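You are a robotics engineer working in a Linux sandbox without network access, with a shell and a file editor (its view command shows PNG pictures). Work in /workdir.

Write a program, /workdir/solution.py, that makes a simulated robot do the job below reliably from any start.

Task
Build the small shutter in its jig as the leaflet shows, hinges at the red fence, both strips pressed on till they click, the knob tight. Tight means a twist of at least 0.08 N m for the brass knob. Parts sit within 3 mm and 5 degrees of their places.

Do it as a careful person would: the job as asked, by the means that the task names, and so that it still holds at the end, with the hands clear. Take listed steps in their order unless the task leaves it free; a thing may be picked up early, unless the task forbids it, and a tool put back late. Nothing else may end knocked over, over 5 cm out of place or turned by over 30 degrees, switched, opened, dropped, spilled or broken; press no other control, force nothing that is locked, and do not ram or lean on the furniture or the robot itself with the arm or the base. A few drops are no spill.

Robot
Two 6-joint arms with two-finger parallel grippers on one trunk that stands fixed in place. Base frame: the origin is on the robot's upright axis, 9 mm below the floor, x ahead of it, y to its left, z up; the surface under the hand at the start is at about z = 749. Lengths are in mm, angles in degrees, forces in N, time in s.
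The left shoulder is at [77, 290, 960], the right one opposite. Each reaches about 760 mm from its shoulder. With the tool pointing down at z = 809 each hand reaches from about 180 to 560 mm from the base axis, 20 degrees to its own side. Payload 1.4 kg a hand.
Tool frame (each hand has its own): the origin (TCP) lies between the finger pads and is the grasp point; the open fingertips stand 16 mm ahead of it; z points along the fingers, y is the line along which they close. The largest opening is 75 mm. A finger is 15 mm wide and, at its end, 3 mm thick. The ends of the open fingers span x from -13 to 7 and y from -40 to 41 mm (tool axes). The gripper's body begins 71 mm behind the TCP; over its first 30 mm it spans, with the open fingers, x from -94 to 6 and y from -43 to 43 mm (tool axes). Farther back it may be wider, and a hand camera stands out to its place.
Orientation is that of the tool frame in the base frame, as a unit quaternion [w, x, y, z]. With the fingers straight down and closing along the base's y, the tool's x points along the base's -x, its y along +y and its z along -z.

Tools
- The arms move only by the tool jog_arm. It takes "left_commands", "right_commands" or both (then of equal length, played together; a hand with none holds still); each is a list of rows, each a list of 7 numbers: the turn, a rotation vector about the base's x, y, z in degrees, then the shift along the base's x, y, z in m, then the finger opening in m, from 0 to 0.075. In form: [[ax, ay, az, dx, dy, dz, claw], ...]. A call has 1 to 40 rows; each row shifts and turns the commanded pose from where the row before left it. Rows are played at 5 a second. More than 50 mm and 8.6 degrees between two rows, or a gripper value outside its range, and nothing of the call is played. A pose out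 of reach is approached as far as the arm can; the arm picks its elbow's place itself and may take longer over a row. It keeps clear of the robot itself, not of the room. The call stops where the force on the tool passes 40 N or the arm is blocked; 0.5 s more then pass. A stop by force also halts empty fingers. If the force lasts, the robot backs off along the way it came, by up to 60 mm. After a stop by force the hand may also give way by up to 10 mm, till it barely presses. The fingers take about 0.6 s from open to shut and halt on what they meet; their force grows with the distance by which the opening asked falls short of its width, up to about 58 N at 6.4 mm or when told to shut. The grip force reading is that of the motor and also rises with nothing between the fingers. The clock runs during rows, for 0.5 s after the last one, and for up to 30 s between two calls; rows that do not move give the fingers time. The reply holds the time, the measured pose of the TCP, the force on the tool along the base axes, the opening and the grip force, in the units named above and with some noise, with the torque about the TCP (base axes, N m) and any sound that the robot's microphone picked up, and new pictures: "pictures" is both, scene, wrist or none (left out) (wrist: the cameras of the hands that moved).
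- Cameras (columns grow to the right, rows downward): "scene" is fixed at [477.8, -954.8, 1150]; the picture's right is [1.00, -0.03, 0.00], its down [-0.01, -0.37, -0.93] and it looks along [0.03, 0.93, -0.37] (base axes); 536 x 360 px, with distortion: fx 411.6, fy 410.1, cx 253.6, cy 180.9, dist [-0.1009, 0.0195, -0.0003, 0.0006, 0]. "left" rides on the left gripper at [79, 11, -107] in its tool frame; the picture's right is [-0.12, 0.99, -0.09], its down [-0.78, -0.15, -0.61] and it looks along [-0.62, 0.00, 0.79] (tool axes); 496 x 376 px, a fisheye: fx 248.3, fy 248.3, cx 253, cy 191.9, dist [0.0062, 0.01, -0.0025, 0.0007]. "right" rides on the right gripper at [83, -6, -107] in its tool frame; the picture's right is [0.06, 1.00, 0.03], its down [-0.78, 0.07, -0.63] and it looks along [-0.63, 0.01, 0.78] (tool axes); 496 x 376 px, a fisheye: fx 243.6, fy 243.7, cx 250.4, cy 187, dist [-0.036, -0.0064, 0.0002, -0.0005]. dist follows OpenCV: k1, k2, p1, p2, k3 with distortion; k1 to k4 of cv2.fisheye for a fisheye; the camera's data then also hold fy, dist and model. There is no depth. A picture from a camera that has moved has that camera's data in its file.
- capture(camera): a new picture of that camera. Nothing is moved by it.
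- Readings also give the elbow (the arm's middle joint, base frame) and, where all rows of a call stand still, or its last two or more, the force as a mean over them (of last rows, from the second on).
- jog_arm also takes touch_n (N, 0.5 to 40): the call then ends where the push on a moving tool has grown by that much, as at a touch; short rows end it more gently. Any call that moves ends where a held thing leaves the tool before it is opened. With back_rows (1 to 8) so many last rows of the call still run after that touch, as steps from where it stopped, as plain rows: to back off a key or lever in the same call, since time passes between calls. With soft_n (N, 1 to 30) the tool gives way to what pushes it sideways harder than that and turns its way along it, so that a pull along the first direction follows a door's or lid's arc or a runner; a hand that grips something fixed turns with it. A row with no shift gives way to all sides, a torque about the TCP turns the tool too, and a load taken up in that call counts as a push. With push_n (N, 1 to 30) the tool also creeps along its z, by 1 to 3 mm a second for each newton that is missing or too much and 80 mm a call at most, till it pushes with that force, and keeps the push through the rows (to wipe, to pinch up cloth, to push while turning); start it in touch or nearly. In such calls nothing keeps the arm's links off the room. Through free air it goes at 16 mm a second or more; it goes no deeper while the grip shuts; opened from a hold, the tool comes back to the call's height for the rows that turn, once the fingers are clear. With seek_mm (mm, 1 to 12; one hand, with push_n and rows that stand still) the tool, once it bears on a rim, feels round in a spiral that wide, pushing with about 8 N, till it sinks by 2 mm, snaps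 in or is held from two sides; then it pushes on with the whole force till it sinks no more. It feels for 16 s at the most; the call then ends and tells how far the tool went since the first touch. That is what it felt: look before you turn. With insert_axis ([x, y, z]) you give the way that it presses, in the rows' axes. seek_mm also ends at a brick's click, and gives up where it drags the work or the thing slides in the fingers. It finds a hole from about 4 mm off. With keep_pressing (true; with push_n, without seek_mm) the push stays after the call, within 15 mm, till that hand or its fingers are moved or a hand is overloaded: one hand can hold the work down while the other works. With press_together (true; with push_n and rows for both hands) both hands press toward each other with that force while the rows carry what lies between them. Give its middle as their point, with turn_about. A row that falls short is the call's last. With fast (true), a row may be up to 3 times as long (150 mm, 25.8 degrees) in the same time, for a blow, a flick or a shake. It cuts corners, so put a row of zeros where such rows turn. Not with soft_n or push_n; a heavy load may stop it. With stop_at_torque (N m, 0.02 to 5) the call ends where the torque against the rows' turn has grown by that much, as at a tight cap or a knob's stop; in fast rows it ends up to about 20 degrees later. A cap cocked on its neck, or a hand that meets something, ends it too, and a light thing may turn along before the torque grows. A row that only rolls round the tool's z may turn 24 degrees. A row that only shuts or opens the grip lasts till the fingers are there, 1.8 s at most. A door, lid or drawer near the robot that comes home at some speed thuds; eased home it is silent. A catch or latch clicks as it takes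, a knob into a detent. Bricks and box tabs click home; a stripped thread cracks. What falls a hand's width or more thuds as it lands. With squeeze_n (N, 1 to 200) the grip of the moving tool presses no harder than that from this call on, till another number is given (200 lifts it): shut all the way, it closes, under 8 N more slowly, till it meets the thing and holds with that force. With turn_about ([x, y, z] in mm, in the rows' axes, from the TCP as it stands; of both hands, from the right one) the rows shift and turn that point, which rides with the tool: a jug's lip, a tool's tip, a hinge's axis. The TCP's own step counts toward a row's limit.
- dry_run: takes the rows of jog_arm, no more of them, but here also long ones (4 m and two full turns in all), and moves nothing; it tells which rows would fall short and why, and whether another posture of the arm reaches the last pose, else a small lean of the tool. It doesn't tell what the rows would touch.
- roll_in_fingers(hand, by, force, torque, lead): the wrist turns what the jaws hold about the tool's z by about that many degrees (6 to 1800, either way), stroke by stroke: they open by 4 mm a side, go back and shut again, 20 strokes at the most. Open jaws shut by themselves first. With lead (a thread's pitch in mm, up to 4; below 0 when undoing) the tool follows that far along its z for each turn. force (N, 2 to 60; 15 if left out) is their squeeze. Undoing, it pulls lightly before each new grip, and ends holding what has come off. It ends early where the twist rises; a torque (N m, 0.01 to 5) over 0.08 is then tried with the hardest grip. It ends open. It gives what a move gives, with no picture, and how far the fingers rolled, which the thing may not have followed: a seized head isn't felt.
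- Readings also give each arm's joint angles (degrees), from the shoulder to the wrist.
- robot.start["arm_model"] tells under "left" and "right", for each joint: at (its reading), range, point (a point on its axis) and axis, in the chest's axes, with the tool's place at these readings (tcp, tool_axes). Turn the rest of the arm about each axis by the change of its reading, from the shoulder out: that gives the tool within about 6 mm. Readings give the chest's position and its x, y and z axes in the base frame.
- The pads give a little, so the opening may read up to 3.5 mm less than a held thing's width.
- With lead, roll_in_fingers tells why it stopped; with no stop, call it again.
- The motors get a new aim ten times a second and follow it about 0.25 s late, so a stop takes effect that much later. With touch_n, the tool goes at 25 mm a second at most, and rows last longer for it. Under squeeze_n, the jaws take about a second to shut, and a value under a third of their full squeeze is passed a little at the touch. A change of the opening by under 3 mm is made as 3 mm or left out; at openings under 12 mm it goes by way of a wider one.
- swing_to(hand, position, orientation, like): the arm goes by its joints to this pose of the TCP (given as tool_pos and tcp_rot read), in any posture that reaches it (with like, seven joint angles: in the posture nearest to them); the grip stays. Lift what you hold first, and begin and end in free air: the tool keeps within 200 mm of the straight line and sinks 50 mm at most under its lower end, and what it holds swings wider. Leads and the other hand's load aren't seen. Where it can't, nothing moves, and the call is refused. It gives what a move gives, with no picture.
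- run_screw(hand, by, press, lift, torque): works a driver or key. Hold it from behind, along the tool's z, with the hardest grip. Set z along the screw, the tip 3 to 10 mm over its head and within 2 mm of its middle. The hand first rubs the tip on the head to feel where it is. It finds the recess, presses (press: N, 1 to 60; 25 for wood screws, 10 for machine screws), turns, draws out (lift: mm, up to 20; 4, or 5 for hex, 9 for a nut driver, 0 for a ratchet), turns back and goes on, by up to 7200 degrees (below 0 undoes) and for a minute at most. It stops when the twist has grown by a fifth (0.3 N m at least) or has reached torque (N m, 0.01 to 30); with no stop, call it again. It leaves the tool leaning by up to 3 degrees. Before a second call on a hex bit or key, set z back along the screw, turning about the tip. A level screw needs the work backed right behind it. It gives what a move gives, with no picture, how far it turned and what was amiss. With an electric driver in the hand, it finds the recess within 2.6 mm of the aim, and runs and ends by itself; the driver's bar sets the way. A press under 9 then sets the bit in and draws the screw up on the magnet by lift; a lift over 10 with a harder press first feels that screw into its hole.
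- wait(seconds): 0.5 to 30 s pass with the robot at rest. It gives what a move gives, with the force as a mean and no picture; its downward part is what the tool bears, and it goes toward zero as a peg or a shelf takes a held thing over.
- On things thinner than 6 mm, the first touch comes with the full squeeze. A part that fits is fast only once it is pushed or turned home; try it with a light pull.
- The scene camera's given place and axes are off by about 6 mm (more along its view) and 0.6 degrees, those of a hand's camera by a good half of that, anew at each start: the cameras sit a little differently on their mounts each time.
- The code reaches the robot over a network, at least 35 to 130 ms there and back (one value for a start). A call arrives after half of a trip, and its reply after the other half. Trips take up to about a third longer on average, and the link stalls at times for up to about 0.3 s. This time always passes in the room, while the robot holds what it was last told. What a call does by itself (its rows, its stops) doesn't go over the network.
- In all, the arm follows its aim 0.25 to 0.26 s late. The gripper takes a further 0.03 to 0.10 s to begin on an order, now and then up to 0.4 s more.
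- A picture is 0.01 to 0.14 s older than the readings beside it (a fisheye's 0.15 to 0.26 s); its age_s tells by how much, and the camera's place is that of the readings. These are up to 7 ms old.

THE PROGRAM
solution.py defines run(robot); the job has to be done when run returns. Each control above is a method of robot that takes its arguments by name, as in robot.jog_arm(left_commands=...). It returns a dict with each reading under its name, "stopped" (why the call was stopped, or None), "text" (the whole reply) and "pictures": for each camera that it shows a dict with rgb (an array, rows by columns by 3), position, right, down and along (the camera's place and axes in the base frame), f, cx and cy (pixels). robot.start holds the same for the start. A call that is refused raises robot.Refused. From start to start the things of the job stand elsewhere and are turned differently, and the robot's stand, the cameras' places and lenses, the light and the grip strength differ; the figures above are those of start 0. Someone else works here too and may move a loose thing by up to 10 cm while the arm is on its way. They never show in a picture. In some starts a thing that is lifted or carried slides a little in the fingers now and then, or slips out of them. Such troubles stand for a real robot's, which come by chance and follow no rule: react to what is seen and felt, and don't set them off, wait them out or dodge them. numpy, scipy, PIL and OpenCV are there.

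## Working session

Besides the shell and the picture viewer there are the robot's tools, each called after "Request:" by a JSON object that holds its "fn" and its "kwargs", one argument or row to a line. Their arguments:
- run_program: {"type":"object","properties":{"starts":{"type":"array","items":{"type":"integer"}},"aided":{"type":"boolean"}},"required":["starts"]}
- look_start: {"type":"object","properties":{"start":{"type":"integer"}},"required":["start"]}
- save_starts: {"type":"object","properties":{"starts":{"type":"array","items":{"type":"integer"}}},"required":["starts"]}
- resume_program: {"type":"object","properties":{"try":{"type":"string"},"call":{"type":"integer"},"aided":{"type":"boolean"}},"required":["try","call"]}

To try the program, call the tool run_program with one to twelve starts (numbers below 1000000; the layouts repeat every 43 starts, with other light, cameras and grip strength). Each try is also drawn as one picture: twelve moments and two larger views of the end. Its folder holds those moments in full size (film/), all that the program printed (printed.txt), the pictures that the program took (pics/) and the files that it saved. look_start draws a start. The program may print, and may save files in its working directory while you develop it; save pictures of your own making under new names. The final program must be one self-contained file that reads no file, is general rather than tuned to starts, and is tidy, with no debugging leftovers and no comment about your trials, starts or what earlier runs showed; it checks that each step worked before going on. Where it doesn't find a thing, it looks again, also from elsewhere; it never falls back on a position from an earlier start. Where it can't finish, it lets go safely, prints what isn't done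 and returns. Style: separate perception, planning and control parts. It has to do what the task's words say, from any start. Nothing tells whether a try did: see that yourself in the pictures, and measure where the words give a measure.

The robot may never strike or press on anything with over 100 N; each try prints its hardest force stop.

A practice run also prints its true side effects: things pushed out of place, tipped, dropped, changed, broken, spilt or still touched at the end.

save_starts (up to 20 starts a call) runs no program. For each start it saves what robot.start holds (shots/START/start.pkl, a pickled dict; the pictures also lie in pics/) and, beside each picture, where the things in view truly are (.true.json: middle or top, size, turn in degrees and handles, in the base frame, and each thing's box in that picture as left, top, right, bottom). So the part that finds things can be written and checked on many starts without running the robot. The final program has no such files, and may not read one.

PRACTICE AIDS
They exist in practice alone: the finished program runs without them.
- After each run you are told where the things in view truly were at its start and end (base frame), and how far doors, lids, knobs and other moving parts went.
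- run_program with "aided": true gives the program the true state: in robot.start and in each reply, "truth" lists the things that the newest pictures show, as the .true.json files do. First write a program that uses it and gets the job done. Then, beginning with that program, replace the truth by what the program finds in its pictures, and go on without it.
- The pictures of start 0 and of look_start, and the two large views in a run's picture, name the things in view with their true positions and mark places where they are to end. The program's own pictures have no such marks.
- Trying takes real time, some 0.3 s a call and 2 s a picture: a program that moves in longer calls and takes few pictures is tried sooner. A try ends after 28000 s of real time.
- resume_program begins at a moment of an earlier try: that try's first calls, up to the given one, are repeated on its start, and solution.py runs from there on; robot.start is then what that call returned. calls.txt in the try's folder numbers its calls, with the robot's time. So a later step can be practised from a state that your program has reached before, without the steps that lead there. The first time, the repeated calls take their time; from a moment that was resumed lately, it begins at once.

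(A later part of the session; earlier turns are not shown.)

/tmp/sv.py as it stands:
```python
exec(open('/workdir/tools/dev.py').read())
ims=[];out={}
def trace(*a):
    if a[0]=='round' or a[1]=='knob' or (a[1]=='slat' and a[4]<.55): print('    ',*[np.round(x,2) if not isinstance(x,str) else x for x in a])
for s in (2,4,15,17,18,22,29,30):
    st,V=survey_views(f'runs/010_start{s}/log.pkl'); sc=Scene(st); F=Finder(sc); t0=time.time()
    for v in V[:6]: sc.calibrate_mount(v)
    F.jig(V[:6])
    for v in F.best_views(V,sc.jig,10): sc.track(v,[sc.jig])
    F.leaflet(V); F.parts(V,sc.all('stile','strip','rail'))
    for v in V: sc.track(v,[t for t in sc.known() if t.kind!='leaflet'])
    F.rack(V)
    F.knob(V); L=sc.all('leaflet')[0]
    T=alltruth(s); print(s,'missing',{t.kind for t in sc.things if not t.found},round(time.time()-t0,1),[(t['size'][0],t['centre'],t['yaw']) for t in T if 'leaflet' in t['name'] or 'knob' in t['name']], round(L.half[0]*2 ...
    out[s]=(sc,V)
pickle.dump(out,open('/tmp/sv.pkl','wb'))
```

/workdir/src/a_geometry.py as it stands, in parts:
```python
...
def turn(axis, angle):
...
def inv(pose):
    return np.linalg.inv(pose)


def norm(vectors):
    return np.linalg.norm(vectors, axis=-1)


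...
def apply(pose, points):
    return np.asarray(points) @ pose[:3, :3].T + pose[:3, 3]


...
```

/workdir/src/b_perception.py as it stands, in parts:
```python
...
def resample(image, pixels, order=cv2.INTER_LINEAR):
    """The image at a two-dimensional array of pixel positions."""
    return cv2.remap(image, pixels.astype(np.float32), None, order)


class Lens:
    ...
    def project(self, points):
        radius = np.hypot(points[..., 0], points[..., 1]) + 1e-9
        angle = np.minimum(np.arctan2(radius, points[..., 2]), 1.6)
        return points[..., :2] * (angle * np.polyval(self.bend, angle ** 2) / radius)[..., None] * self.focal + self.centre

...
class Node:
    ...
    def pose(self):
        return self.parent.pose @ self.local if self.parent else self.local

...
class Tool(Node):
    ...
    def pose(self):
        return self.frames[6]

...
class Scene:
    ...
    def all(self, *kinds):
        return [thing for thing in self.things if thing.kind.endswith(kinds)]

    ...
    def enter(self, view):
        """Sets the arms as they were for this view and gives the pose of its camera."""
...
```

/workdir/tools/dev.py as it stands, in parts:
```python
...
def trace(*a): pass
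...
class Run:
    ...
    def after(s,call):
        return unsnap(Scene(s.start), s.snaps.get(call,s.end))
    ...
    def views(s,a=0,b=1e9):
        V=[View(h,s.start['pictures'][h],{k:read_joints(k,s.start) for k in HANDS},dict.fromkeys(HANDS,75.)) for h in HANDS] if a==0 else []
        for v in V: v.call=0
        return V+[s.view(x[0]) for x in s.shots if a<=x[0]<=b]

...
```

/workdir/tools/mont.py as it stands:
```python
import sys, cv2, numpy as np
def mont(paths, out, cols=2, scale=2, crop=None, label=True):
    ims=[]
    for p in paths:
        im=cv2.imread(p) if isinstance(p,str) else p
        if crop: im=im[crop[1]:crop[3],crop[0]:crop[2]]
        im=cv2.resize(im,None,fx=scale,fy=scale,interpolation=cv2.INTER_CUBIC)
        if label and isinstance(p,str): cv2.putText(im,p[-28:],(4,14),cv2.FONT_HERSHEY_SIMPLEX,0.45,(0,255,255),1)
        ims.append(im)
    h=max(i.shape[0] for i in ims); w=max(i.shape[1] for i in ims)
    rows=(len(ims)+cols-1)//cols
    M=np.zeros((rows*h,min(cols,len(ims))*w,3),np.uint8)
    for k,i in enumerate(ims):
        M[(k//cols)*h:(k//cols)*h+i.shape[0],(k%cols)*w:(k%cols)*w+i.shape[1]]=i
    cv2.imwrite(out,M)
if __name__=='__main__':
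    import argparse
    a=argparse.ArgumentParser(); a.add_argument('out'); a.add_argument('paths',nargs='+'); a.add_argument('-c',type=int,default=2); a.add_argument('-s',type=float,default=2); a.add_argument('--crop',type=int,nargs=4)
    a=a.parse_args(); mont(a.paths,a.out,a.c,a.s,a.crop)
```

```bash
cd /workdir && cat src/g_survey.py src/i_job.py
```

```text
# ======================================================================================================================
# The job: getting to know the bench, then part after part
# ======================================================================================================================


class Survey:
    """Moves the cameras about till the things that aren't known are found."""

    def __init__(self, scene, arms, start):
        self.scene, self.arms, self.finder = scene, arms, Finder(scene)
        joints = {hand: tool.joints for hand, tool in scene.tools.items()}
        self.views = [View(hand, start['pictures'][hand], joints, dict.fromkeys(HANDS, OPEN)) for hand in HANDS]
        for view in self.views:
            scene.calibrate_mount(view)
        self.lookouts = {hand: Lookout(scene, hand) for hand in HANDS}

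    def look_from(self, hand, route):
        if route:
            self.arms[hand].travel(route, OPEN)
            self.views.append(self.arms[hand].look())
        return bool(route)

    def resume(self):
        """Returns the belief about the arms from older views to the present."""
        self.scene.enter(self.views[-1])

    def park(self, hand):
        """Takes an arm out of the other's way."""
        space, arm = Space(self.scene, hand), self.arms[hand]
        for inward in (-40, -25, -10, 0):
            joints = posture(hand, inward, 270, 970)
            if space.room(joints, enough=40) >= 40 or not inward:
                if np.abs(joints - arm.tool.joints).max() > 3:
                    arm.travel(space.route(joints))
                return

    def first_look(self):
        """Finds the jig from high postures close to the trunk. Till the leaflet is seen, a large one is assumed."""
        scene, leaflet = self.scene, self.scene.all('leaflet')[0]
        for inward, reach, height in ((0, 300, 985), (28, 320, 985), (15, 240, 985), (30, 260, 960), (12, 350, 965)):
            for hand in sorted(HANDS, key=lambda hand: abs(scene.tools[hand].pose[1, 3])):
                if self.look_from(hand, Space(scene, hand).route(posture(hand, inward, reach, height))):
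                    scene.calibrate_mount(self.views[-1])
            if inward:
                first_doubt = scene.doubt.copy()
                self.finder.jig(self.views)
                if scene.jig.found:
                    self.finder.refit(self.views, first_doubt, 6)
                    scene.put(leaflet, scene.jig, shift(y=190), np.zeros(6))
                    self.finder.leaflet(self.views)
                self.resume()
                if scene.jig.found:
                    return first_doubt
        raise Trouble("the jig wasn't found")

    def cover(self, points, wanted, most):
        """Takes new views, with whichever hand is nearer, till each of the points was seen well enough."""
        seen, places = np.zeros(len(points)), []
        for _ in range(most):
            lacking = (wanted - seen).clip(0)
            if lacking.mean() < 0.1 * wanted:
                break
            side = np.average(np.tanh(points[:, 1] / 100), weights=lacking)
            for hand in HANDS[::1 if side > 0 else -1]:
                lookout = self.lookouts[hand]
                if self.look_from(hand, lookout.route(points, lacking, places)):
                    camera = self.scene.cameras[hand].pose
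                    seen += lookout.worth(camera[None], points)[0]
                    places.append(camera[:3, 3])
                    break

    def bench(self):
        """Points on the part of the bench where the kit is laid out."""
        x, y = np.meshgrid(np.arange(-560, 561, 56.0), np.arange(-130, 300, 52.0))
        return apply(self.scene.jig.pose, np.c_[x.ravel(), y.ravel(), 0 * x.ravel() + 20])

    def find_kit(self):
        scene, finder = self.scene, self.finder
        first_doubt = self.first_look()
        for most in (10, 6, 6):
            self.cover(self.bench(), 1.3, most)
            finder.refit(self.views, first_doubt, 4)
            finder.leaflet(self.views)
            for _ in range(2):
                parts = [thing for thing in scene.all('stile', 'strip', 'rail') if not thing.found]
                if parts:
                    finder.parts(self.views, parts)
                if any(thing.found for thing in parts):
                    finder.refit(self.views, first_doubt, 2)
            if not scene.all('rack')[0].found:
                finder.rack(self.views)
            if not scene.all('knob')[0].found:
                finder.knob(self.views)
            finder.rest()
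            self.resume()
            missing = {thing.kind for thing in scene.things if not thing.found}
            trace('!survey', len(self.views), missing)
            if not missing:
                break
        scene.mark_bench()

    def search(self, thing):
        """Looks for a thing around the place where it was last believed to be."""
        scene = self.scene
        x, y = np.meshgrid(*[np.linspace(-1, 1, 7) * (100 + thing.half[0] / 2)] * 2)
        points = np.c_[x.ravel() + thing.pose[0, 3], y.ravel() + thing.pose[1, 3], 0 * x.ravel() + scene.table.pose[2, 3] + 20]
        self.views = []
        self.cover(points, 2, 4)
        if not self.views:
            raise Trouble('no place to look from')
        if thing.kind == 'knob':
            self.finder.knob(self.views)
        else:
            self.finder.parts(self.views, [thing])
        self.resume()
        trace('!search', thing.kind, thing.found, thing.pose[:3, 3])
        if not thing.found:
            raise RuntimeError('lost')


class Job:
    """Works through the leaflet. After any trouble it goes on from what is then known about the bench."""
    MOVES_PER_PART = 16

    def __init__(self, robot):
        self.robot, self.scene = robot, Scene(robot.start)
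        self.arms = {hand: Arm(robot, self.scene, hand) for hand in HANDS}
        self.survey = Survey(self.scene, self.arms, robot.start)
        self.handling = Handling(self.scene, self.arms, self.survey)
        self.steps = leaflet_steps(self.scene)
        self.seats = [seat for step in self.steps for seat in step]
        self.misses = self.misses_at_grasp = 0

    def build(self):
        self.survey.find_kit()
        for step in self.steps:
            self.misses = 0
            for _ in range(self.MOVES_PER_PART * len(step)):
                if all(seat.done for seat in step):
                    break
                self.attempt(self.advance, step)
            else:
                raise Trouble('too many tries at one step')

    def attempt(self, action, *arguments):
        try:
            action(*arguments)
        except (Trouble, self.robot.Refused) as trouble:
            trace('!trouble', trouble)
            self.misses += 1
            for thing in self.scene.known():
                if thing is getattr(trouble, 'thing', None) or thing.held and thing.parent.gap < 1.5:
                    self.forget(thing)
            for arm in self.arms.values():
                if arm.opening == 0 and all(thing.parent is not arm.tool for thing in self.scene.things):
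                    arm.grip(arm.tool.gap + 14)
            self.handling.back_off()

    def forget(self, thing):
        self.scene.attach(thing, self.scene.table)
        thing.found = False
        for seat in self.seats:
            if seat.thing is thing:
                seat.thing, seat.fast = None, False

    def advance(self, step):
        """Does the next thing that a step needs."""
        for seat in step:
            if seat.thing and not seat.done:
                return self.handling.tighten(seat) if seat.kind == 'knob' else self.handling.press(seat)
        seated = [seat.thing for seat in self.seats]
        pairs = [(thing, seat) for seat in step if not seat.thing
                 for thing in self.scene.all(seat.kind) if thing not in seated]
        knob = self.scene.all('knob')[0], self.seats[-1]
        missing = [thing for thing, _ in pairs + [knob] if not thing.found]
        if missing:
            return self.survey.search(missing[0])
        held = [pair for pair in pairs + [knob] if pair[0].held]
        if knob not in pairs and held in ([], [knob]):
            transfer = Transfer(self.scene, *knob)
            move = (held or not transfer.direct()) and transfer.by_stopover()
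            if move:
                return self.make(move)
        regrasp = held and self.misses - self.misses_at_grasp == 3
        moves = [Transfer(self.scene, *pair, self.misses).best(regrasp) for pair in held or pairs]
        trace('moves', [round(m.cost, 1) if m else None for m in moves])
        if any(moves):
            return self.make(min(filter(None, moves), key=lambda move: move.cost))
        if held:
            raise Trouble('nowhere to put the %s' % held[0][0].kind)
        drags = [plan_drag(self.scene, thing) for thing in {thing for thing, _ in pairs}]
        if not any(drags):
            raise Trouble('the %s is out of reach' % pairs[0][0].kind)
        drag = min(filter(None, drags), key=lambda plan: plan.cost)
        return self.handling.drag(drag.thing, drag)

    def make(self, move):
        trace('move', move.thing.kind, move.cost, move.thing.held, move.take.hand, move.put.hand, bool(move.passing), move.seated)
        if move.passing or not move.thing.held:
            self.misses_at_grasp, self.handling.watch.places = self.misses, []
        if not move.thing.held:
            self.handling.take(move.thing, move.take)
        elif move.passing:
            self.handling.pass_on(move.thing, *move.passing)
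        elif move.seated:
            self.handling.insert(move.thing, move.put, move.seat)
        else:
            self.handling.set_down(move.thing, move.put)

    def finish(self):
        for hand in HANDS:
            self.attempt(self.survey.park, hand)
        undone = [seat.name for seat in self.seats if not seat.done]
        print('Not done: %s.' % ', '.join(undone) if undone else 'The shutter is built.')


def run(robot):
    job = Job(robot)
    try:
        job.build()
    except (Trouble, robot.Refused) as trouble:
        print('Giving up: %s.' % trouble)
    job.finish()
```

```bash
cd /workdir && cat src/h_handling.py; cat tools/dev.py tools/devhooks.py tools/build.py
```

```text
LYING, PUSHED = [1.0, 1.0, 0.15, 0.1, 0.05, 0.4], [7, 7, 0.15, 0.1, 0.05, 3]
STEADY, SLIPPED = [0.15, 0.03, 0.15, 0.1, 0.15, 0.03], [4, 0.03, 3, 0.3, 4, 0.03]
SEATED, ASKEW = [0.4, 0.3, 0.2, 0.3, 0.1, 0.1], [3, 3, 5, 5, 3, 2]


def level_frame(pose):
    """A frame at a pose whose z points up and whose x lies under the pose's own."""
    return shift(*pose[:3, 3]) @ turn('z', np.degrees(np.arctan2(pose[1, 0], pose[0, 0])))


def end_offsets(thing, pose):
    """How far the two lower ends of a part are from where they would be at a pose, along that pose's axes."""
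    ends = np.array([[-1, 0, -1], [1, 0, -1]]) * thing.half * [thing.kind != 'knob', 1, 1]
    return apply(inv(pose) @ thing.pose, ends) - ends


def clicked(arm):
    return 'snap' in arm.heard or 'click' in arm.heard


class Watch:
    """Looks at the thing being handled."""

    def __init__(self, scene, arms, survey):
        self.scene, self.arms, self.survey, self.places = scene, arms, survey, []

    def post(self, hand, thing, poses, postures=()):
        """Brings a hand to a new place from where it sees a thing at the poses, past the other arm in the postures."""
        spine = np.outer([-1, -0.9, -0.5, 0, 0.5, 0.9, 1], [thing.half[0] + 8, 0, 0])
        points = np.vstack([apply(pose, spine) for pose in poses])
        route = self.survey.lookouts[hand].route(points, unlike=self.places, others=postures)
        if route:
            self.arms[hand].travel(route, OPEN)
            self.places.append(self.scene.cameras[hand].pose[:3, 3])
        return [hand] if route else []

    def views(self, hands, but):
        """New views, tied to the jig and to what sits in it."""
        scene, views = self.scene, [self.arms[hand].look() for hand in hands]
        fixed = [thing for thing in scene.known() if thing.parent is scene.jig and thing.kind not in FITTINGS]
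        for view in views:
            matches = scene.track(view, [scene.jig] + [thing for thing in fixed if thing is not but])
            trace('fixed', view.hand, ' '.join('%d/%d' % (m.seen, m.total) for m in matches.values()))
        return views

    def decide(self, views, thing, beliefs):
        """Fits saved beliefs about a thing to the views; keeps the first unless a later one is clearly better."""
        scene, best = self.scene, None
        for belief in beliefs:
            scene.restore(belief)
            was = thing.local
            match = sum((scene.track(view, [thing])[thing] for view in views), Match())
            trace('sight', thing.kind, match.counts.round(), to_twist(inv(was) @ thing.local))
            if not best or match.score > best[0].score + 3 + 0.06 * match.total:
                best = match, scene.save()
        scene.restore(best[1])
        return best[0]

    def sight(self, thing, hands):
        """Looks whether a thing is where it is believed to be, or near it."""
        views, beliefs = self.views(hands, thing), []
        for spread in (STEADY, SLIPPED) if thing.held else (LYING, PUSHED):
            self.scene.loosen(thing, spread, thing.parent.pose if thing.held else level_frame(thing.pose))
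            beliefs.append(self.scene.save())
        return self.decide(views, thing, beliefs)

    def sits(self, thing, seat, hands):
        """Looks whether a part that was let go has come to sit in its seat."""
        scene, views = self.scene, self.views(hands, thing)
        scene.loosen(thing, ASKEW)
        stuck = scene.save()
        scene.put(thing, scene.jig, seat.resting, SEATED)
        match = self.decide(views, thing, [scene.save(), stuck])
        trace('sits', seat.name, match.counts.round(), end_offsets(thing, scene.jig.pose @ seat.resting).ravel().round(1))
        return match.share > 0.45 and np.abs(end_offsets(thing, scene.jig.pose @ seat.resting)).max() < 2.5


class Handling:
    """Takes, carries and puts things, with a look before and after each move."""

    def __init__(self, scene, arms, survey):
        self.scene, self.arms, self.survey, self.watch = scene, arms, survey, Watch(scene, arms, survey)

    def hover(self, hand, poses, opening=None):
        """Travels to the first of the tool poses that the arm can take freely, or else to the last.

        At full stretch, the higher of them are taken a little farther in.
        """
        arm, space, poses = self.arms[hand], Space(self.scene, hand), list(poses)
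        inward = unit((SHOULDER[hand] - poses[-1][:3, 3]) * [1, 1, 0])
        for pose in poses:
            if not arm.tool.joints_for(pose)[2] > 48:
                pose = shift(*0.25 * inward * (pose - poses[-1])[2, 3]) @ pose
            joints = arm.tool.joints_for(pose)
            if joint_room(joints) > 1 and space.room(joints, opening, 8) >= 8:
                break
        arm.travel(space.route(arm.reaching(pose), opening), opening)

    def confirm(self, thing, hand):
        match = self.watch.sight(thing, [hand])
        if match.share < 0.5 and match.total > 8:
            raise Lost(thing)

    def feel(self, thing, hold):
        """Checks by the opening of the fingers that they have the thing."""
        gap = self.scene.tools[hold.hand].gap
        if not max(hold.width - 4.5 - 9 * (thing.kind == 'knob'), 1.5) < gap < hold.width + 2.5:
            trace('!gap', gap, hold.width)
            raise Lost(thing)

    def take(self, thing, hold):
        arm, leaning = self.arms[hold.hand], inv(thing.pose) @ hold.pose

        def tool(back=0.0):
            return thing.pose @ shift(*hold.way * back) @ leaning @ hold.grasp

        def short():
            return (inv(thing.pose) @ (arm.tool.pose - tool()))[:3, 3] @ hold.way

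        self.survey.park(OTHER[hold.hand])
        self.hover(hold.hand, map(tool, (90, 60, hold.rise)), OPEN)
        self.confirm(thing, hold.hand)
        arm.settle(tool(hold.depth + 14), 2.5, 4, hold.opening)
        self.confirm(thing, hold.hand)
        arm.settle(tool(hold.depth + 9), 1.5)
        arm.glide(tool())
        trace('down', short(), to_twist(inv(tool()) @ arm.tool.pose))
        if 0.7 + 0.15 * hold.depth < abs(short()) < 9:
            arm.settle(tool(), 2.5, 0.7 + 0.15 * hold.depth)
        if short() > 0.6 * hold.depth:
            trace('!short', short())
            raise Lost(thing)
        arm.grip(0)
        trace('gripped', arm.tool.gap, hold.width, to_twist(inv(tool()) @ arm.tool.pose))
        self.feel(thing, hold)
        rise = thing.pose[:3, :3] @ hold.way * hold.rise
        self.clasp(thing, hold, tool())
        arm.glide(shift(*rise) @ arm.tool.pose, stride=8)
        self.feel(thing, hold)

    def clasp(self, thing, hold, aimed):
        """Takes in that the fingers have shut on a thing, which centres it and turns it parallel to the pads."""
        scene, tool = self.scene, self.scene.tools[hold.hand]
        lean = norm(to_twist(inv(hold.tool(thing.pose)) @ aimed)[3:])
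        scene.attach(thing, tool)
        thing.local = from_twist(to_twist(inv(tool.pose) @ aimed) * [1, 0, 1, 0, 1, 0]) @ inv(hold.grasp)
        scene.loosen(thing, [0.5, 0.4, 0.5 + lean / 8, 0.3, 0.7, 0.3], tool.pose)
        scene.loosen(thing, [0, 0, 0, 0.8 + lean / 4, 0, 0])

    def let_go(self, thing, hold, clear=14):
        arm = self.arms[hold.hand]
        arm.grip(hold.opening)
        arm.glide(shift(*thing.pose[:3, :3] @ hold.way * (hold.depth + clear)) @ arm.tool.pose, stride=8)

    def pass_on(self, thing, giving, taking):
        giver, taker = self.arms[giving.hand], self.arms[taking.hand]
        self.survey.park(taking.hand)
        self.hover(giving.hand, [giving.tool(giving.pose)])
        giver.settle(giving.tool(giving.pose), 5, 5)
        self.hover(taking.hand, [taking.tool(thing.pose, Meeting.APPROACH)], taking.opening)
        self.feel(thing, giving)
        self.watch.sight(thing, [taking.hand, giving.hand])
        taker.settle(taking.tool(thing.pose, 30), 3)
        taker.glide(taking.tool(thing.pose), stride=5)
        taker.grip(0)
        trace('taken', taker.tool.gap, to_twist(inv(taking.tool(thing.pose)) @ taker.tool.pose))
        if abs(taker.tool.gap + 1 - taking.width) > 2.5:
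            self.let_go(thing, taking, 30)
            raise Trouble('the %s was not passed on' % thing.kind)
        self.clasp(thing, taking, taking.tool(thing.pose))
        self.let_go(thing, giving, 30)
        self.scene.loosen(thing, [2, 0, 2, 0, 1.5, 0], taker.tool.pose)
        self.survey.park(giving.hand)
        self.feel(thing, taking)

    def set_down(self, thing, hold):
        scene, arm = self.scene, self.arms[hold.hand]
        self.survey.park(OTHER[hold.hand])
        self.hover(hold.hand, [hold.tool(hold.pose, back) for back in (50, hold.rise)])
        self.feel(thing, hold)
        self.watch.sight(thing, [hold.hand])
        self.feel(thing, hold)
        arm.settle(shift(z=14) @ hold.pose @ inv(thing.local), 2.5)
        arm.glide(shift(z=-2) @ hold.pose @ inv(thing.local))
        trace('set down', to_twist(inv(hold.pose) @ thing.pose))
        scene.put(thing, scene.table, inv(scene.table.pose) @ hold.pose, np.zeros(6))
        scene.loosen(thing, [3, 3, 0.3, 0.1, 0.1, 1.5], level_frame(thing.pose))
        self.let_go(thing, hold)

    def drag(self, thing, plan):
        """Draws a part nearer with the fingertips on top of it."""
        arm = self.arms[plan.hand]
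        self.survey.park(OTHER[plan.hand])
        self.hover(plan.hand, [shift(z=rise) @ thing.pose @ plan.touch for rise in (80, 50, 30)], 0)
        self.confirm(thing, plan.hand)
        arm.settle(shift(z=18) @ thing.pose @ plan.touch, 3)
        self.confirm(thing, plan.hand)
        touch, force = thing.pose @ plan.touch, np.array([0, 0, -4.0])
        arm.glide(touch)
        arm.glide(touch, force=force)
        arm.glide(shift(*plan.pull) @ touch, stride=6, force=force + 2 * unit(plan.pull))
        pulled = (arm.tool.pose - touch)[:3, 3]
        trace('!dragged', plan.pull, pulled, arm.reply[plan.hand + '_contact_force'])
        thing.local = shift(*pulled[:2]) @ thing.local
        self.scene.loosen(thing, PUSHED, level_frame(thing.pose))
        arm.rise(30)

    def line_up(self, thing, hold, seat, step, eyes):
        """Brings a held part to a pose against its seat."""
        for _ in range(4):
            self.arms[hold.hand].settle(seat.pose @ step @ inv(thing.local), 1.2)
            self.feel(thing, hold)
            self.watch.sight(thing, eyes)
            error = norm(end_offsets(thing, seat.pose @ step) * [1, 1, 0.2]).max()
            trace('lined', error, end_offsets(thing, seat.pose @ step).ravel(), self.scene.spread(thing, self.scene.jig))
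            if error < 1.5:
                return
        if error > 3.5:
            raise Trouble('the %s could not be lined up' % seat.name)

    def lower(self, thing, arm, seat, way, eyes):
        """Lowers a part that is lined up into its seat, and tells whether it went in."""
        def tool(step, deeper=0.0):
            return seat.pose @ shift(z=-deeper) @ step @ inv(thing.local)

        def too_high():
            trace('inserted', end_offsets(thing, seat.pose @ way[-1]).ravel())
            return end_offsets(thing, seat.pose @ way[-1])[:, 2].max()

        if seat.pegged:
            arm.glide(tool(way[0], seat.HOVER + 1))
            if not arm.feel_in(tool(way[0], seat.HOVER + 0.5)):
                return False
        arm.glide(*map(tool, way[1:]))
        for deeper in (2, 5):
            if too_high() > 2:
                arm.shake(arm.reaching(tool(way[-1], deeper)))
        self.watch.sight(thing, eyes)
        trace('in', seat.name, arm.hand, end_offsets(thing, seat.pose @ way[-1]).ravel().round(1))
        return too_high() < (7 if thing.kind == 'knob' else 4.5)

    def insert(self, thing, hold, seat):
        scene, arm, alike = self.scene, self.arms[hold.hand], symmetries(thing.kind)
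        lean, turned = divmod(hold.which, len(alike))
        way = seat.way_in(seat.leans[lean])
        scene.relabel(thing, inv(alike[turned]))
        hold.way, arm.heard = np.array([0, 0, 1]), ''
        self.survey.park(OTHER[hold.hand])
        self.hover(hold.hand, [seat.pose @ way[0] @ shift(z=back) @ inv(thing.local) for back in (25, 12, 0)])
        self.feel(thing, hold)
        lowest = arm.reaching(seat.pose @ way[-1] @ inv(thing.local))
        eyes = self.watch.post(OTHER[hold.hand], thing, [thing.pose, seat.pose], [lowest]) + [hold.hand]
        self.watch.sight(thing, eyes)
        self.line_up(thing, hold, seat, way[0], eyes)
        if not self.lower(thing, arm, seat, way, eyes):
            arm.glide(seat.pose @ way[0] @ inv(thing.local), stride=5)
            scene.loosen(thing, np.multiply(SLIPPED, 0.5), arm.tool.pose)
            raise Trouble("the %s didn't go in" % seat.name)
        scene.attach(thing, scene.table)
        self.let_go(thing, hold)
        self.hover(hold.hand, [shift(z=rise) @ arm.tool.pose for rise in (70, 45, 20, 0)], OPEN)
        if not self.watch.sits(thing, seat, eyes):
            raise Lost(thing)
        scene.attach(thing, scene.jig)
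        scene.constrain(thing, scene.jig, seat.resting, SEATED)
        seat.thing, seat.fast = thing, 'strip' in seat.kind and clicked(arm)

    def press(self, seat, opening=15):
        """Presses on the middle of a strip, harder and harder, till it clicks."""
        plan = plan_press(self.scene, seat, opening)
        if not plan:
            raise Trouble("the %s can't be reached to press it" % seat.name)
        arm, touch = self.arms[plan[0]], plan[1]
        self.survey.park(OTHER[arm.hand])
        self.hover(arm.hand, [seat.pose @ shift(z=rise) @ touch for rise in (60, 40, 30)], OPEN)
        self.watch.views([arm.hand], None)
        arm.settle(seat.pose @ shift(z=18) @ touch, 2, opening=opening)
        arm.glide(seat.pose @ touch)
        arm.heard = ''
        for force in (14, 22, 30, 38):
            arm.push(np.array([0, 0, -force]))
            seat.fast = clicked(arm)
            if seat.fast:
                break
        trace('!pressed', seat.name, force, seat.fast)
        arm.rise(30)
        if not seat.fast:
            raise Trouble("the %s didn't click" % seat.name)

    def tighten(self, seat, opening=46, squeeze=20, twist=0.13):
        """Screws the knob down stroke by stroke, till it bears the twist beyond the friction of the bare wrist."""
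        hand, stroke = plan_stroke(self.scene, seat, opening)
        if len(stroke) < 6:
            raise Trouble("the knob can't be reached to turn it")
        arm, legs = self.arms[hand], np.array_split(np.array(stroke[1:]), 5)
        self.survey.park(OTHER[hand])
        self.hover(hand, [seat.pose @ shift(z=rise) @ stroke[0] for rise in (60, 40, 25)], OPEN)
        self.watch.views([hand], seat.thing)
        arm.settle(seat.pose @ shift(z=20) @ stroke[0], 3, opening=opening)
        arm.settle(seat.pose @ stroke[0], 2, 2)
        friction, felt = np.mean([arm.twist(seat.pose @ leg) for leg in legs]), []
        for _ in range(400 // len(stroke)):
            arm.travel([arm.reaching(seat.pose @ grasp) for grasp in stroke[::-1]])
            arm.settle(seat.pose @ stroke[0], 2, 2)
            if abs(arm.grip(0, squeeze) - 2 * seat.thing.half[0]) > 10:
                raise Lost(seat.thing)
            for leg in legs:
                felt.append(arm.twist(seat.pose @ leg) - friction)
                seat.fast = len(felt) > 3 and np.mean(felt[-4:]) > twist and min(felt[-4:]) > twist / 2
                if seat.fast:
                    break
            arm.grip(opening)
            if seat.fast:
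                break
        trace('!tightened', hand, len(stroke), friction, len(felt), np.round(felt[-8:], 2), np.std(felt[:-5]))
        arm.rise(25)
        self.hover(hand, [shift(z=rise) @ arm.tool.pose for rise in (40, 20, 0)], OPEN)
        if not (self.watch.sits(seat.thing, seat, [hand]) and seat.fast):
            seat.fast = False
            raise Trouble("the knob didn't come tight")

    def back_off(self):
        """Lifts each hand that is close to something."""
        for hand, arm in self.arms.items():
            if Space(self.scene, hand).room(arm.tool.joints, enough=12) < 12:
                arm.rise(40)
import os; os.environ["OPENBLAS_NUM_THREADS"]="1"
import sys,glob,pickle,time,os
sys.path.insert(0,'/workdir/tools')
for _f in sorted(glob.glob('/workdir/src/[a-x]_*.py')): exec(compile(open(_f).read(),_f,'exec'))
from mont import mont
np.set_printoptions(precision=2,suppress=True,linewidth=170)
def survey_views(path):
    log=pickle.load(open(path,'rb')); st=log[0][1]; V=[]
    def mk(h,r,p): return View(h,p,{k:read_joints(k,r) for k in HANDS},{k:r[k+'_finger_gap'] for k in HANDS})
    V=[mk(h,st,st['pictures'][h]) for h in HANDS]
    for e in log[1:]:
        if e[0]=='go': r=e[4]
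        if e[0]=='shot': V.append(mk(e[1],r,e[4]['pictures'][e[1]]))
    return st,V
def overlay(sc,v,things=None,k=2,text=''):
    sv=sc.save(); e=sc.outline(v,things or sc.known()); sc.restore(sv)
    im=cv2.resize(v.picture['rgb'][...,::-1],None,fx=k,fy=k,interpolation=cv2.INTER_CUBIC)
    cv2.drawContours(im,cv2.findContours(cv2.resize(v.clear,None,fx=k,fy=k),cv2.RETR_LIST,cv2.CHAIN_APPROX_SIMPLE)[0],-1,(255,0,255),1)
    if len(e.pixels):
        o,s=v.steps_across(e,e.pixels); ok=((np.abs(o)<1.1)&(s>0)).any(1)
        for p,g in zip(e.pixels,ok): cv2.circle(im,tuple(np.round(((p+.5)*k-.5)*4).astype(int)),5,(255,0,0) if g else (0,0,255),-1,cv2.LINE_AA,2)
    cv2.putText(im,text,(4,16),0,.55,(0,255,255),2)
    return im
def yaw(T): return np.degrees(np.arctan2(T[1,0],T[0,0]))
def rectify(sc,v,T,xr,yr,k=4,grid=10):
    a,b=np.meshgrid(np.arange(xr[0],xr[1],1/k),np.arange(yr[1],yr[0],-1/k)); cam=sc.enter(v)
    im=resample(np.ascontiguousarray(v.picture['rgb'][...,::-1]),sc.lenses[v.hand].project(apply(inv(cam)@T,np.dstack([a,b,0*a])*sc.scale)),cv2.INTER_CUBIC)
    for x in range(-1000,1000,grid):
        for y in range(-1000,1000,grid):
            i,j=int(round((yr[1]-y)*k)),int(round((x-xr[0])*k))
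            if 0<=i<im.shape[0] and 0<=j<im.shape[1]:
                big=x%(5*grid)==0 and y%(5*grid)==0; cv2.circle(im,(j,i),2 if big else 1,(0,0,255) if big else (255,0,0),-1)
                if big: cv2.putText(im,f'{x},{y}',(j+3,i-3),0,.4,(0,255,255))
    return im

def trace(*a): pass
def alltruth(s):
    log=pickle.load(open(f'/workdir/runs/010_start{s}/log.pkl','rb')); T={}
    for e in log:
        for t in e[-1].get('truth',[]): T[(t['name'],tuple(t['centre']))]=t
    return list(T.values())
import json
def unsnap(sc,d):
    sc.scale=d['scale']; sc.doubt=_grow(sc,d['doubt'].astype(float)); sc.grey=d['grey']; sc.bench=d.get('bench')
    for n,f in zip(sc.nodes,d['nodes']):
        vars(n).update(f); n.parent=None if f['parent'] is None else sc.nodes[f['parent']]
        if isinstance(n,Tool): n.local=np.pad(n.local,(0,21-len(n.local)))
    sc.all('leaflet')[0].shape=leaflet_shape(d['leaflet']); return sc
class Run:
    def __init__(s,name):
        s.dir=sorted(glob.glob(f'/workdir/runs/*{name}'))[-1]; vars(s).update(pickle.load(open(s.dir+'/log.pkl','rb')))
    def scene(s,call=None):
        return unsnap(Scene(s.start), s.end if call is None else [x for x in s.shots if x[0]>=call][0][2])
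    def after(s,call):
        return unsnap(Scene(s.start), s.snaps.get(call,s.end))
    def view(s,call):
        call,h,_=[x for x in s.shots if x[0]>=call][0]
        r=[c[2] for c in s.calls[:call] if 'time_s' in c[2]]; r=r[-1] if r else s.start
        f=sorted(glob.glob(f'{s.dir}/pics/*.png'),key=lambda f:int(os.path.basename(f).split('_')[0]))[-len(s.shots):][[x[0] for x in s.shots].index(call)]; assert h in f; p=json.load(open(f[:-3]+'json')); p['rgb']=cv2.imread(f)[...,::-1].copy()
        v=View(h,p,{k:read_joints(k,r) for k in HANDS},{k:r[k+'_finger_gap'] for k in HANDS}); v.call=call; return v
    def views(s,a=0,b=1e9):
        V=[View(h,s.start['pictures'][h],{k:read_joints(k,s.start) for k in HANDS},dict.fromkeys(HANDS,75.)) for h in HANDS] if a==0 else []
        for v in V: v.call=0
        return V+[s.view(x[0]) for x in s.shots if a<=x[0]<=b]

def _grow(sc,P):
    if len(P)<len(sc.doubt):
        for t in sc.tools.values(): P=np.insert(np.insert(P,[t.block.stop-3]*3,0,0),[t.block.stop-3]*3,0,1)
    return P


# ---- dev only
import pickle as _pk, time as _time, traceback as _tb
np.set_printoptions(precision=2, suppress=True, linewidth=200)
_LOG = SimpleNamespace(lines=[], calls=[], shots=[], snaps={}, scene=None, t=0)
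def _fmt(x):
    if isinstance(x, (float, np.floating)): return '%.2f' % x
    return str(x)
def trace(*a):
    s = '%d|%.0f ' % (len(_LOG.calls), _LOG.t) + ' '.join(map(_fmt, a))
    _LOG.lines.append(s)
    if str(a[0]).startswith('!!') or a[0] == '!crash': print(s)
def snap(sc):
    ix = {id(n): k for k, n in enumerate(sc.nodes)}
    nodes = []
    for n in sc.nodes:
        d = {k: v for k, v in vars(n).items() if k not in ('scene', 'parent', 'shape', 'cache', 'block', 'seat')}
        d['parent'] = ix.get(id(n.parent)); nodes.append(d)
    return dict(bench=sc.bench, scale=sc.scale, doubt=sc.doubt.astype(np.float32), nodes=nodes, leaflet=sc.all('leaflet')[0].shape.half[0], grey=dict(sc.grey))
class _Rec:
    def __init__(s, robot): s._r = robot; s.start = robot.start; s.Refused = robot.Refused
    def __getattr__(s, name):
        def call(**kw):
            if _LOG.calls and (_LOG.calls[-1][0] == 'capture' or name == 'capture'): _LOG.snaps[len(_LOG.calls)] = snap(_LOG.scene)
            r = getattr(s._r, name)(**kw)
            _LOG.t = r.get('time_s', _LOG.t)
            _LOG.calls.append((name, kw, {k: v for k, v in r.items() if k != 'pictures'}))
            odd = {k: v for k, v in r.items() if not k.startswith(('left_', 'right_', 'chest', 'time_s', 'text', 'pictures', 'truth')) and v and 'allow a turn' not in k}
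            if odd: trace('!reply', name, odd)
            if name == 'capture' and _LOG.scene is not None:
                _LOG.shots.append((len(_LOG.calls), kw['camera'], _LOG.snaps.get(len(_LOG.calls) - 1) or snap(_LOG.scene)))
            return r
        return call
_scene_init = Scene.__init__
def _init(self, start):
    _scene_init(self, start); _LOG.scene = self; _LOG.start = start
Scene.__init__ = _init
_run = run
def run(robot):
    t0 = _time.process_time()
    try:
        _run(_Rec(robot))
    except Exception:
        trace('!crash', ' '.join(_tb.format_exc().strip().split('\n')[-1:])[:200]); open('crash.txt','w').write(_tb.format_exc())
    finally:
        print('calls', len(_LOG.calls), 'pics', len(_LOG.shots), 'cpu %.0f' % (_time.process_time() - t0))
        open('trace.txt', 'w').write('\n'.join(_LOG.lines) + '\n')
        _pk.dump(dict(start=_LOG.start, calls=_LOG.calls, shots=_LOG.shots, snaps=_LOG.snaps, end=snap(_LOG.scene)), open('log.pkl', 'wb'))

def revive(robot, name, call=None):
    d = _pk.load(open('/workdir/runs/%s/log.pkl' % name, 'rb')); sc = Scene(d['start'])
    d = d['end'] if call is None else d['snaps'][call] if 'snaps' in d else [x for x in d['shots'] if x[0] > call][0][2]
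    sc.scale = d['scale']; sc.doubt = _grow(sc,d['doubt'].astype(float)); sc.grey = d['grey']
    for n, f in zip(sc.nodes, d['nodes']):
        vars(n).update(f); n.parent = None if f['parent'] is None else sc.nodes[f['parent']]
        if isinstance(n,Tool): n.local=np.pad(n.local,(0,21-len(n.local)))
    sc.all('leaflet')[0].shape = leaflet_shape(d['leaflet'])
    sc.bench = d.get('bench')
    if sc.bench is None: sc.mark_bench()
    arms = {hand: Arm(robot, sc, hand) for hand in HANDS}
    arms['left'].take(robot.start)
    for a in arms.values(): a.aim = a.tool.joints; a.opening = 0 if any(t.parent is a.tool for t in sc.things) else a.tool.gap
    keep, sc.calibrate_mount = sc.calibrate_mount, lambda v: None
    robot.start = dict(robot.start, pictures=_pk.load(open('/workdir/runs/%s/log.pkl' % name, 'rb'))['start']['pictures'])
    survey = Survey(sc, arms, robot.start); survey.views = []; sc.calibrate_mount = keep
    return sc, arms, survey

def _grow(sc,P):
    if len(P)<len(sc.doubt):
        for t in sc.tools.values(): P=np.insert(np.insert(P,[t.block.stop-3]*3,0,0),[t.block.stop-3]*3,0,1)
    return P
"""build.py [exp.py|final]"""
import sys,glob,ast,re
src=''.join(open(f).read() for f in sorted(glob.glob('/workdir/src/[a-x]_*.py')))
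arg=sys.argv[1] if len(sys.argv)>1 else None
if arg=='final':
    lines=src.split('\n'); drop=set()
    for n in ast.walk(ast.parse(src)):
        if isinstance(n,ast.Expr) and isinstance(n.value,ast.Call) and getattr(n.value.func,'id','')=='trace': drop|=set(range(n.lineno-1,n.end_lineno))
    src='\n'.join(l for k,l in enumerate(lines) if k not in drop)
    assert 'trace' not in src
else:
    if arg: src+='\n\n'+open(arg).read()
    src+=open('/workdir/tools/devhooks.py').read()
compile(src,'solution.py','exec')
open('/workdir/solution.py','w').write(src); print(len(src.split('\n')),'lines')
```

View /workdir/start0/pics/000_scene.png

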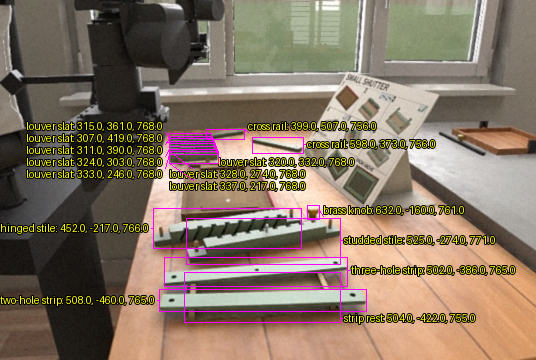

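```bash
cd /workdir && cat tools/sv.py tools/cover.py tools/sm.py tools/pl.py tools/crop.py tools/ov.py tools/mv.py tools/ed.py; ls data runs | head -150 | tr '\n' ' '
```

```text
"""sv.py runs...: replays the survey on recorded views and checks it against the truth"""
exec(open('/workdir/tools/dev.py').read())
if os.environ.get('T'):
    def trace(*a): print(*['%.2f'%x if isinstance(x,float) else x for x in a])
def replay(name):
    R=Run(name); last=max(int(l.split('|')[0]) for l in open(R.dir+'/trace.txt') if '!survey' in l); V=R.views(1,last); sc=Scene(R.start)
    class S(Survey):
        def look_from(s,hand,route):
            if V: s.views.append(V.pop(0)); sc.enter(s.views[-1])
            return True
        def cover(s,points,wanted,most):
            for _ in range(most): s.look_from(0,0)
    s=S(sc,None,R.start); s.find_kit(); return R,sc,s,last
def check(R,sc,s,last):
    T={}
    for c in R.calls[:last]:
        for t in c[2].get('truth',[]): T[(t['name'],tuple(t['centre'][:2]))]=t
    A=[];B=[];bad=[];size=0;K=[]
    for t in sc.known():
        c=[x for x in T.values() if x['name'].endswith(t.kind) and t.kind not in FITTINGS]
        if not c: continue
        mid=apply(t.body()[1],(t.shape.low+t.shape.high)/2); x=min(c,key=lambda x:norm(x['centre']-mid)); K.append(t.kind); A.append(mid); B.append(x['centre'])
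        if 'stile' in t.kind:
            size=x['size'][0]/310
            if abs((yaw(t.pose)-x['yaw']+180)%360-180)>20: bad.append('FLIP '+t.kind)
    A=np.array(A);B=np.array(B); r=Rotation.align_vectors(B-B.mean(0),A-A.mean(0))[0]; e=norm(r.apply(A-A.mean(0))-B+B.mean(0))
    M={}; bad+=[(k,a.round()) for k,a,x in zip(K,A,e) if x>max(6,.6*e.max())]
    for v in s.views:
        sv=sc.save()
        for t,m in sc.track(v,[t for t in sc.known() if t.kind not in FITTINGS[1:]]).items(): M[t.kind]=M.get(t.kind,Match())+m
        sc.restore(sv)
    return 'err %.1f/%.1f dz %.1f scale %+.3f+-%.3f'%(e.mean(),e.max(),(A-B).mean(0)[2],sc.scale-size,sc.doubt[0,0]**.5),' '.join('%s %d'%(k[:3],100*m.share) for k,m in M.items()),bad,[t.kind for t in sc.things if not t.found]
if __name__=='__main__':
  for name in sys.argv[1:]:
    t0=time.process_time(); R,sc,s,last=replay(name); t1=time.process_time()-t0
    print(name[4:],len(s.views),'%.0fs'%t1,*check(R,sc,s,last),flush=True)
    pickle.dump(dict(start=R.start,scene=sc),open(f'/workdir/data/scene_{int(name.split("start")[1])%43}.pkl','wb'))
exec(open('/workdir/tools/dev.py').read())
def desc(h):
    z=h.grasp[:3,2]; x=h.grasp[:3,0]; tip=apply(h.grasp,[0,0,16])
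    return '%s%+d/%+d'%(h.hand[0],round(np.degrees(np.arcsin(-x@h.way))),round(tip[0]*np.sign(x[0])))
def layout(s):
    sc=pickle.load(open(f'/workdir/data/scene_{s}.pkl','rb'))['scene']
    for h in HANDS: sc.tools[h].joints=posture(h,-40,270,970)
    return sc
for s in sys.argv[1:]:
    sc=layout(int(s)); t0=time.time(); o=[]
    for seat in sum(leaflet_steps(sc),[]):
        txt=''
        for it in range(5):
            c=[t for t in sc.all(seat.kind) if t.parent is not sc.jig]
            if seat.kind=='slat': c=sorted(c,key=lambda t:t.pose[1,3])[:1]
            ms=list(filter(None,[Transfer(sc,t,seat).best() for t in c]))
            if not ms:
                ds=list(filter(None,[plan_drag(sc,t) for t in c])); t=c[0]
                if ds and seat.kind not in('knob','slat'):
                    d=min(ds,key=lambda d:d.cost); d.thing.local=shift(*d.pull)@d.thing.local; txt+='D%d '%norm(d.pull); continue
                txt+='NONE'; break
            m=min(ms,key=lambda x:x.cost); t=m.thing; txt+=(desc(m.take)+':%d'%m.cost if m.cost>5 and not m.passing else m.take.hand[0])+('~' if m.passing else '')+('' if m.seated else '>')
            if m.seated: break
            sc.put(t,sc.table,inv(sc.table.pose)@m.put.pose,np.zeros(6))
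        sc.put(t,sc.jig,seat.local,np.zeros(6)); o.append(txt)
    print(s,', '.join(o[:2]),'|',', '.join(o[2:4]),'|',''.join(o[4:12]),'|',', '.join(o[12:14]),'|',o[14],'%.0fs'%(time.time()-t0),flush=True)
"""sm.py RUNPREFIX: events of runs"""
import sys,glob,re
for d in sorted(glob.glob(f'/workdir/runs/{sys.argv[1]}*'),key=lambda d:(d.split('_start')[0],int(d.split('start')[1]))):
    try: L=open(d+'/trace.txt').read().split('\n')
    except OSError: print(d,'NO TRACE'); continue
    out=[];last=None
    for l in L:
        m=re.match(r'(\d+)\|\d+ !(.*)',l)
        if not m: continue
        t=m[2].replace('trouble the ','').replace("isn't where it should be",'LOST').replace('reply jog_arm ','')
        if re.match(r'survey 1\d set',t): continue
        if 'left the tool' in t: t='SLIP'
        t=re.sub(r"\{'(\w+) hand out of reach.*?: \"?'?row \d+ \(row \d+: (.*?);.*",r'\1: \2',t)
        t=re.sub(r'pressed (\w+)-hole strip',r'p\1',t)
        t=t[:110]
        if t==last: out[-1]+='*'
        else: out.append(f'{m[1]} {t}')
        last=t
    if len(out)>16: out=out[:11]+['...']+out[-4:]
    P=open(d+'/printed.txt').read().strip().split('\n')
    print('==',d.split('/')[-1],'|',' '.join(p[:45] for p in P[-3:]));print('   ','; '.join(out))
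"""pl.py run[:a:b] ...: top-down colour plan with known things"""
exec(open('/workdir/tools/dev.py').read())
ims=[]
for arg in sys.argv[1:]:
    name,*ab=arg.split(':'); R=Run(name)
    last=int(ab[1]) if ab else max(int(l.split('|')[0]) for l in open(R.dir+'/trace.txt') if '!survey' in l)
    V=R.views(int(ab[0]) if ab else 0,last); sc=R.after(last); reach=int(ab[4]) if len(ab)>4 else 620
    mid=[float(x) for x in ab[2:4]] if len(ab)>2 else apply(sc.jig.pose,[0,80,0])
    P=[Plan(sc,V,mid,reach,10,lambda v:np.log(v.picture['rgb'][...,c].astype(np.float32)+12)) for c in (2,1,0)]
    im=np.exp(np.dstack([p.coolness for p in P])); im=np.uint8((im/np.percentile(im,98)*255).clip(0,255))
    cv2.drawContours(im,cv2.findContours(np.uint8(Finder(sc).unexplained(P[0].points)),cv2.RETR_LIST,cv2.CHAIN_APPROX_SIMPLE)[0],-1,(255,0,255),1)
    if len(ab)<3: im=im[:,100:400]
    ims.append(np.ascontiguousarray(im.transpose(1,0,2)[::-1,::-1]))
mont(ims,'/workdir/view/o.png',int(os.environ.get('C',2)),float(os.environ.get('K',1.5)))
"""crop.py run:x:y:z:radius[:a:b] ... : crops round a base point from the 6 best views"""
exec(open('/workdir/tools/dev.py').read())
ims=[]; N=int(os.environ.get('N',6))
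for arg in sys.argv[1:]:
    name,*a=arg.split(':'); R=Run(name); p=np.array(a[:3],float); r=float(a[3])
    last=int(a[5]) if len(a)>4 else max(int(l.split('|')[0]) for l in open(R.dir+'/trace.txt') if '!survey' in l)
    V=R.views(int(a[4]) if len(a)>4 else 0,last); sc=R.after(last); C=[]
    for v in V:
        l=apply(inv(sc.enter(v)),p); px=sc.lenses[v.hand].project(l)
        if resample(v.clear,px[None,None],cv2.INTER_NEAREST)[0,0]: C.append((norm(l),px,v))
    C=sorted(C,key=lambda c:c[0])[:N]
    for d,px,v in C:
        k=110/(r/d*245); im=cv2.warpAffine(np.ascontiguousarray(v.picture['rgb'][...,::-1]),np.array([[k,0,110-k*px[0]],[0,k,110-k*px[1]]]),(220,220),flags=cv2.INTER_CUBIC)
        cv2.putText(im,'%d %s %d'%(v.call,v.hand[0],d),(3,14),0,.45,(255,0,255)); ims.append(im)
    ims+=[np.zeros((220,220,3),np.uint8)]*(N-len(C))
mont(ims,'/workdir/view/o.png',N,1)
"""ov.py run call call ... : belief after each picture drawn over it (prefix b = before, r = raw)"""
exec(open('/workdir/tools/dev.py').read())
R=Run(sys.argv[1]); ims=[]; k=float(os.environ.get('K',1.5))
for a in sys.argv[2:]:
    v=R.view(int(a.lstrip('br'))); sc=R.scene(v.call) if a[0]=='b' else R.after(v.call)
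    ims.append(cv2.resize(v.picture['rgb'][...,::-1],None,fx=k,fy=k,interpolation=cv2.INTER_CUBIC) if a[0]=='r' else overlay(sc,v,[t for t in sc.known() if t.kind not in('leaflet','rest')],k,a))
mont(ims,'/workdir/view/o.png',int(os.environ.get('C',2)),1)
"""mv.py RUNNO: things that moved by more than 8 mm while no hand was near"""
import sys,pickle,glob,numpy as np
for r in sorted(glob.glob(f'/workdir/runs/{sys.argv[1]}*')):
    d=pickle.load(open(r+'/log.pkl','rb')); seen={}; near=[]
    for i,c in enumerate(d['calls'],1):
        near+=[c[2][h+'_tool_pos'] for h in ('left','right') if h+'_tool_pos' in c[2] and c[2][h+'_finger_gap']<60]
        for t in c[2].get('truth',[]):
            L=seen.setdefault(t['name'],[]); p=np.array(t['centre'])
            if i>28 and L and min(np.linalg.norm(p-q) for q in L)>8 and (not near or min(np.linalg.norm(p-q) for q in near[-6:])>t['size'][0]/2+t['size'][1]/2+20): print(r[-11:],i,t['name'],min(L,key=lambda q:np.linalg.norm(p-q)),'->',p,t.get('yaw'),t.get('tilt'))
            if not L or min(np.linalg.norm(p-q) for q in L)>1: L.append(p)
import glob
def sub(f,a,b,n=1):
    p=glob.glob(f'/workdir/src/{f}_*.py')[0]; s=open(p).read(); assert s.count(a)>=1,('missing',a[:60]); assert n!=1 or s.count(a)==1,('multi',a[:60]); open(p,'w').write(s.replace(a,b))
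def span(f,a,z,b):
    p=glob.glob(f'/workdir/src/{f}_*.py')[0]; s=open(p).read(); assert s.count(a)==1,('count',s.count(a),a); i=s.index(a); j=s.index(z,i+len(a)) if z else len(s); open(p,'w').write(s[:i]+b+s[j:])
data: poses_026_start0.pkl poses_026_start1.pkl poses_026_start2.pkl poses_026_start3.pkl poses_026_start4.pkl poses_026_start5.pkl poses_026_start6.pkl poses_026_start7.pkl poses_028_start10.pkl poses_028_start11.pkl poses_028_start12.pkl poses_028_start15.pkl poses_028_start9.pkl scene_0.pkl scene_1.pkl scene_14.pkl scene_16.pkl scene_2.pkl scene_3.pkl scene_4.pkl scene_5.pkl scene_6.pkl scene_7.pkl scene_8.pkl  runs: 004_start0 005_start7 006_start50 006_start7 006_start93 007_start50 008_start0 009_start0 010_start15 010_start17 010_start18 010_start2 010_start22 010_start29 010_start30 010_start4 011_start1 011_start3 011_start5 012_start16 013_start16 014_start126 014_start40 014_start83 015_start16 016_start16 017_start16 018_start16 019_start16 020_start16 021_start16 021_start40 022_start16 023_start16 024_start16 025_start16 026_start0 026_start1 026_start2 026_start3 026_start4 026_start5 026_start6 026_start7 027_start16 028_start10 028_start11 028_start12 028_start13 028_start14 028_start15 028_start8 028_start9 029_start16 030_start11 031_start11 032_start0 033_start0 034_start13 034_start17 034_start18 034_start19 034_start20 034_start21 034_start22 034_start23 034_start24 034_start25 034_start26 034_start27 
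```

```bash
cd /workdir && rm data/scene_*.pkl; (python3 tools/sv.py $(for s in 13 17 18 19 20 21 22 23 24 25 26 27; do echo 034_start$s; done) > data/sv_a.txt 2>&1 &) ; cat > tools/leaf.py <<'E'
exec(open('/workdir/tools/dev.py').read())
ims=[]
for name in sys.argv[1:]:
    R=Run(name); last=max(int(l.split('|')[0]) for l in open(R.dir+'/trace.txt') if '!survey' in l)
    V=R.views(0,last); sc=R.after(last); L=sc.all('leaflet')[0]
    T=L.pose@turn('x',65.6); best=None
    a,b=np.meshgrid(np.arange(-230,230,1.),np.arange(320,0,-1.)); P=apply(T,np.dstack([a,b,0*a])); tot=np.zeros(a.shape+(3,)); W=np.zeros(a.shape)+1e-30
    for v in V:
        l=apply(inv(sc.enter(v)),P); px=sc.lenses[v.hand].project(l); w=resample(v.clear,px,cv2.INTER_NEAREST)*(300/norm(l))**12
        im=resample(np.ascontiguousarray(v.picture['rgb'][...,::-1]),px,cv2.INTER_CUBIC); tot+=w[...,None]*im; W+=w
    im=np.uint8(tot/W[...,None]); cv2.putText(im,name[4:],(300,14),0,.5,(255,0,255)); ims.append(im)
mont(ims,'/workdir/view/o.png',4,.9)
E
rm -f view/o.png; python3 tools/leaf.py $(for s in 13 17 18 19 20 21 22 23 24 25 26 27; do echo 034_start$s; done)
```

```text
(no output)
```

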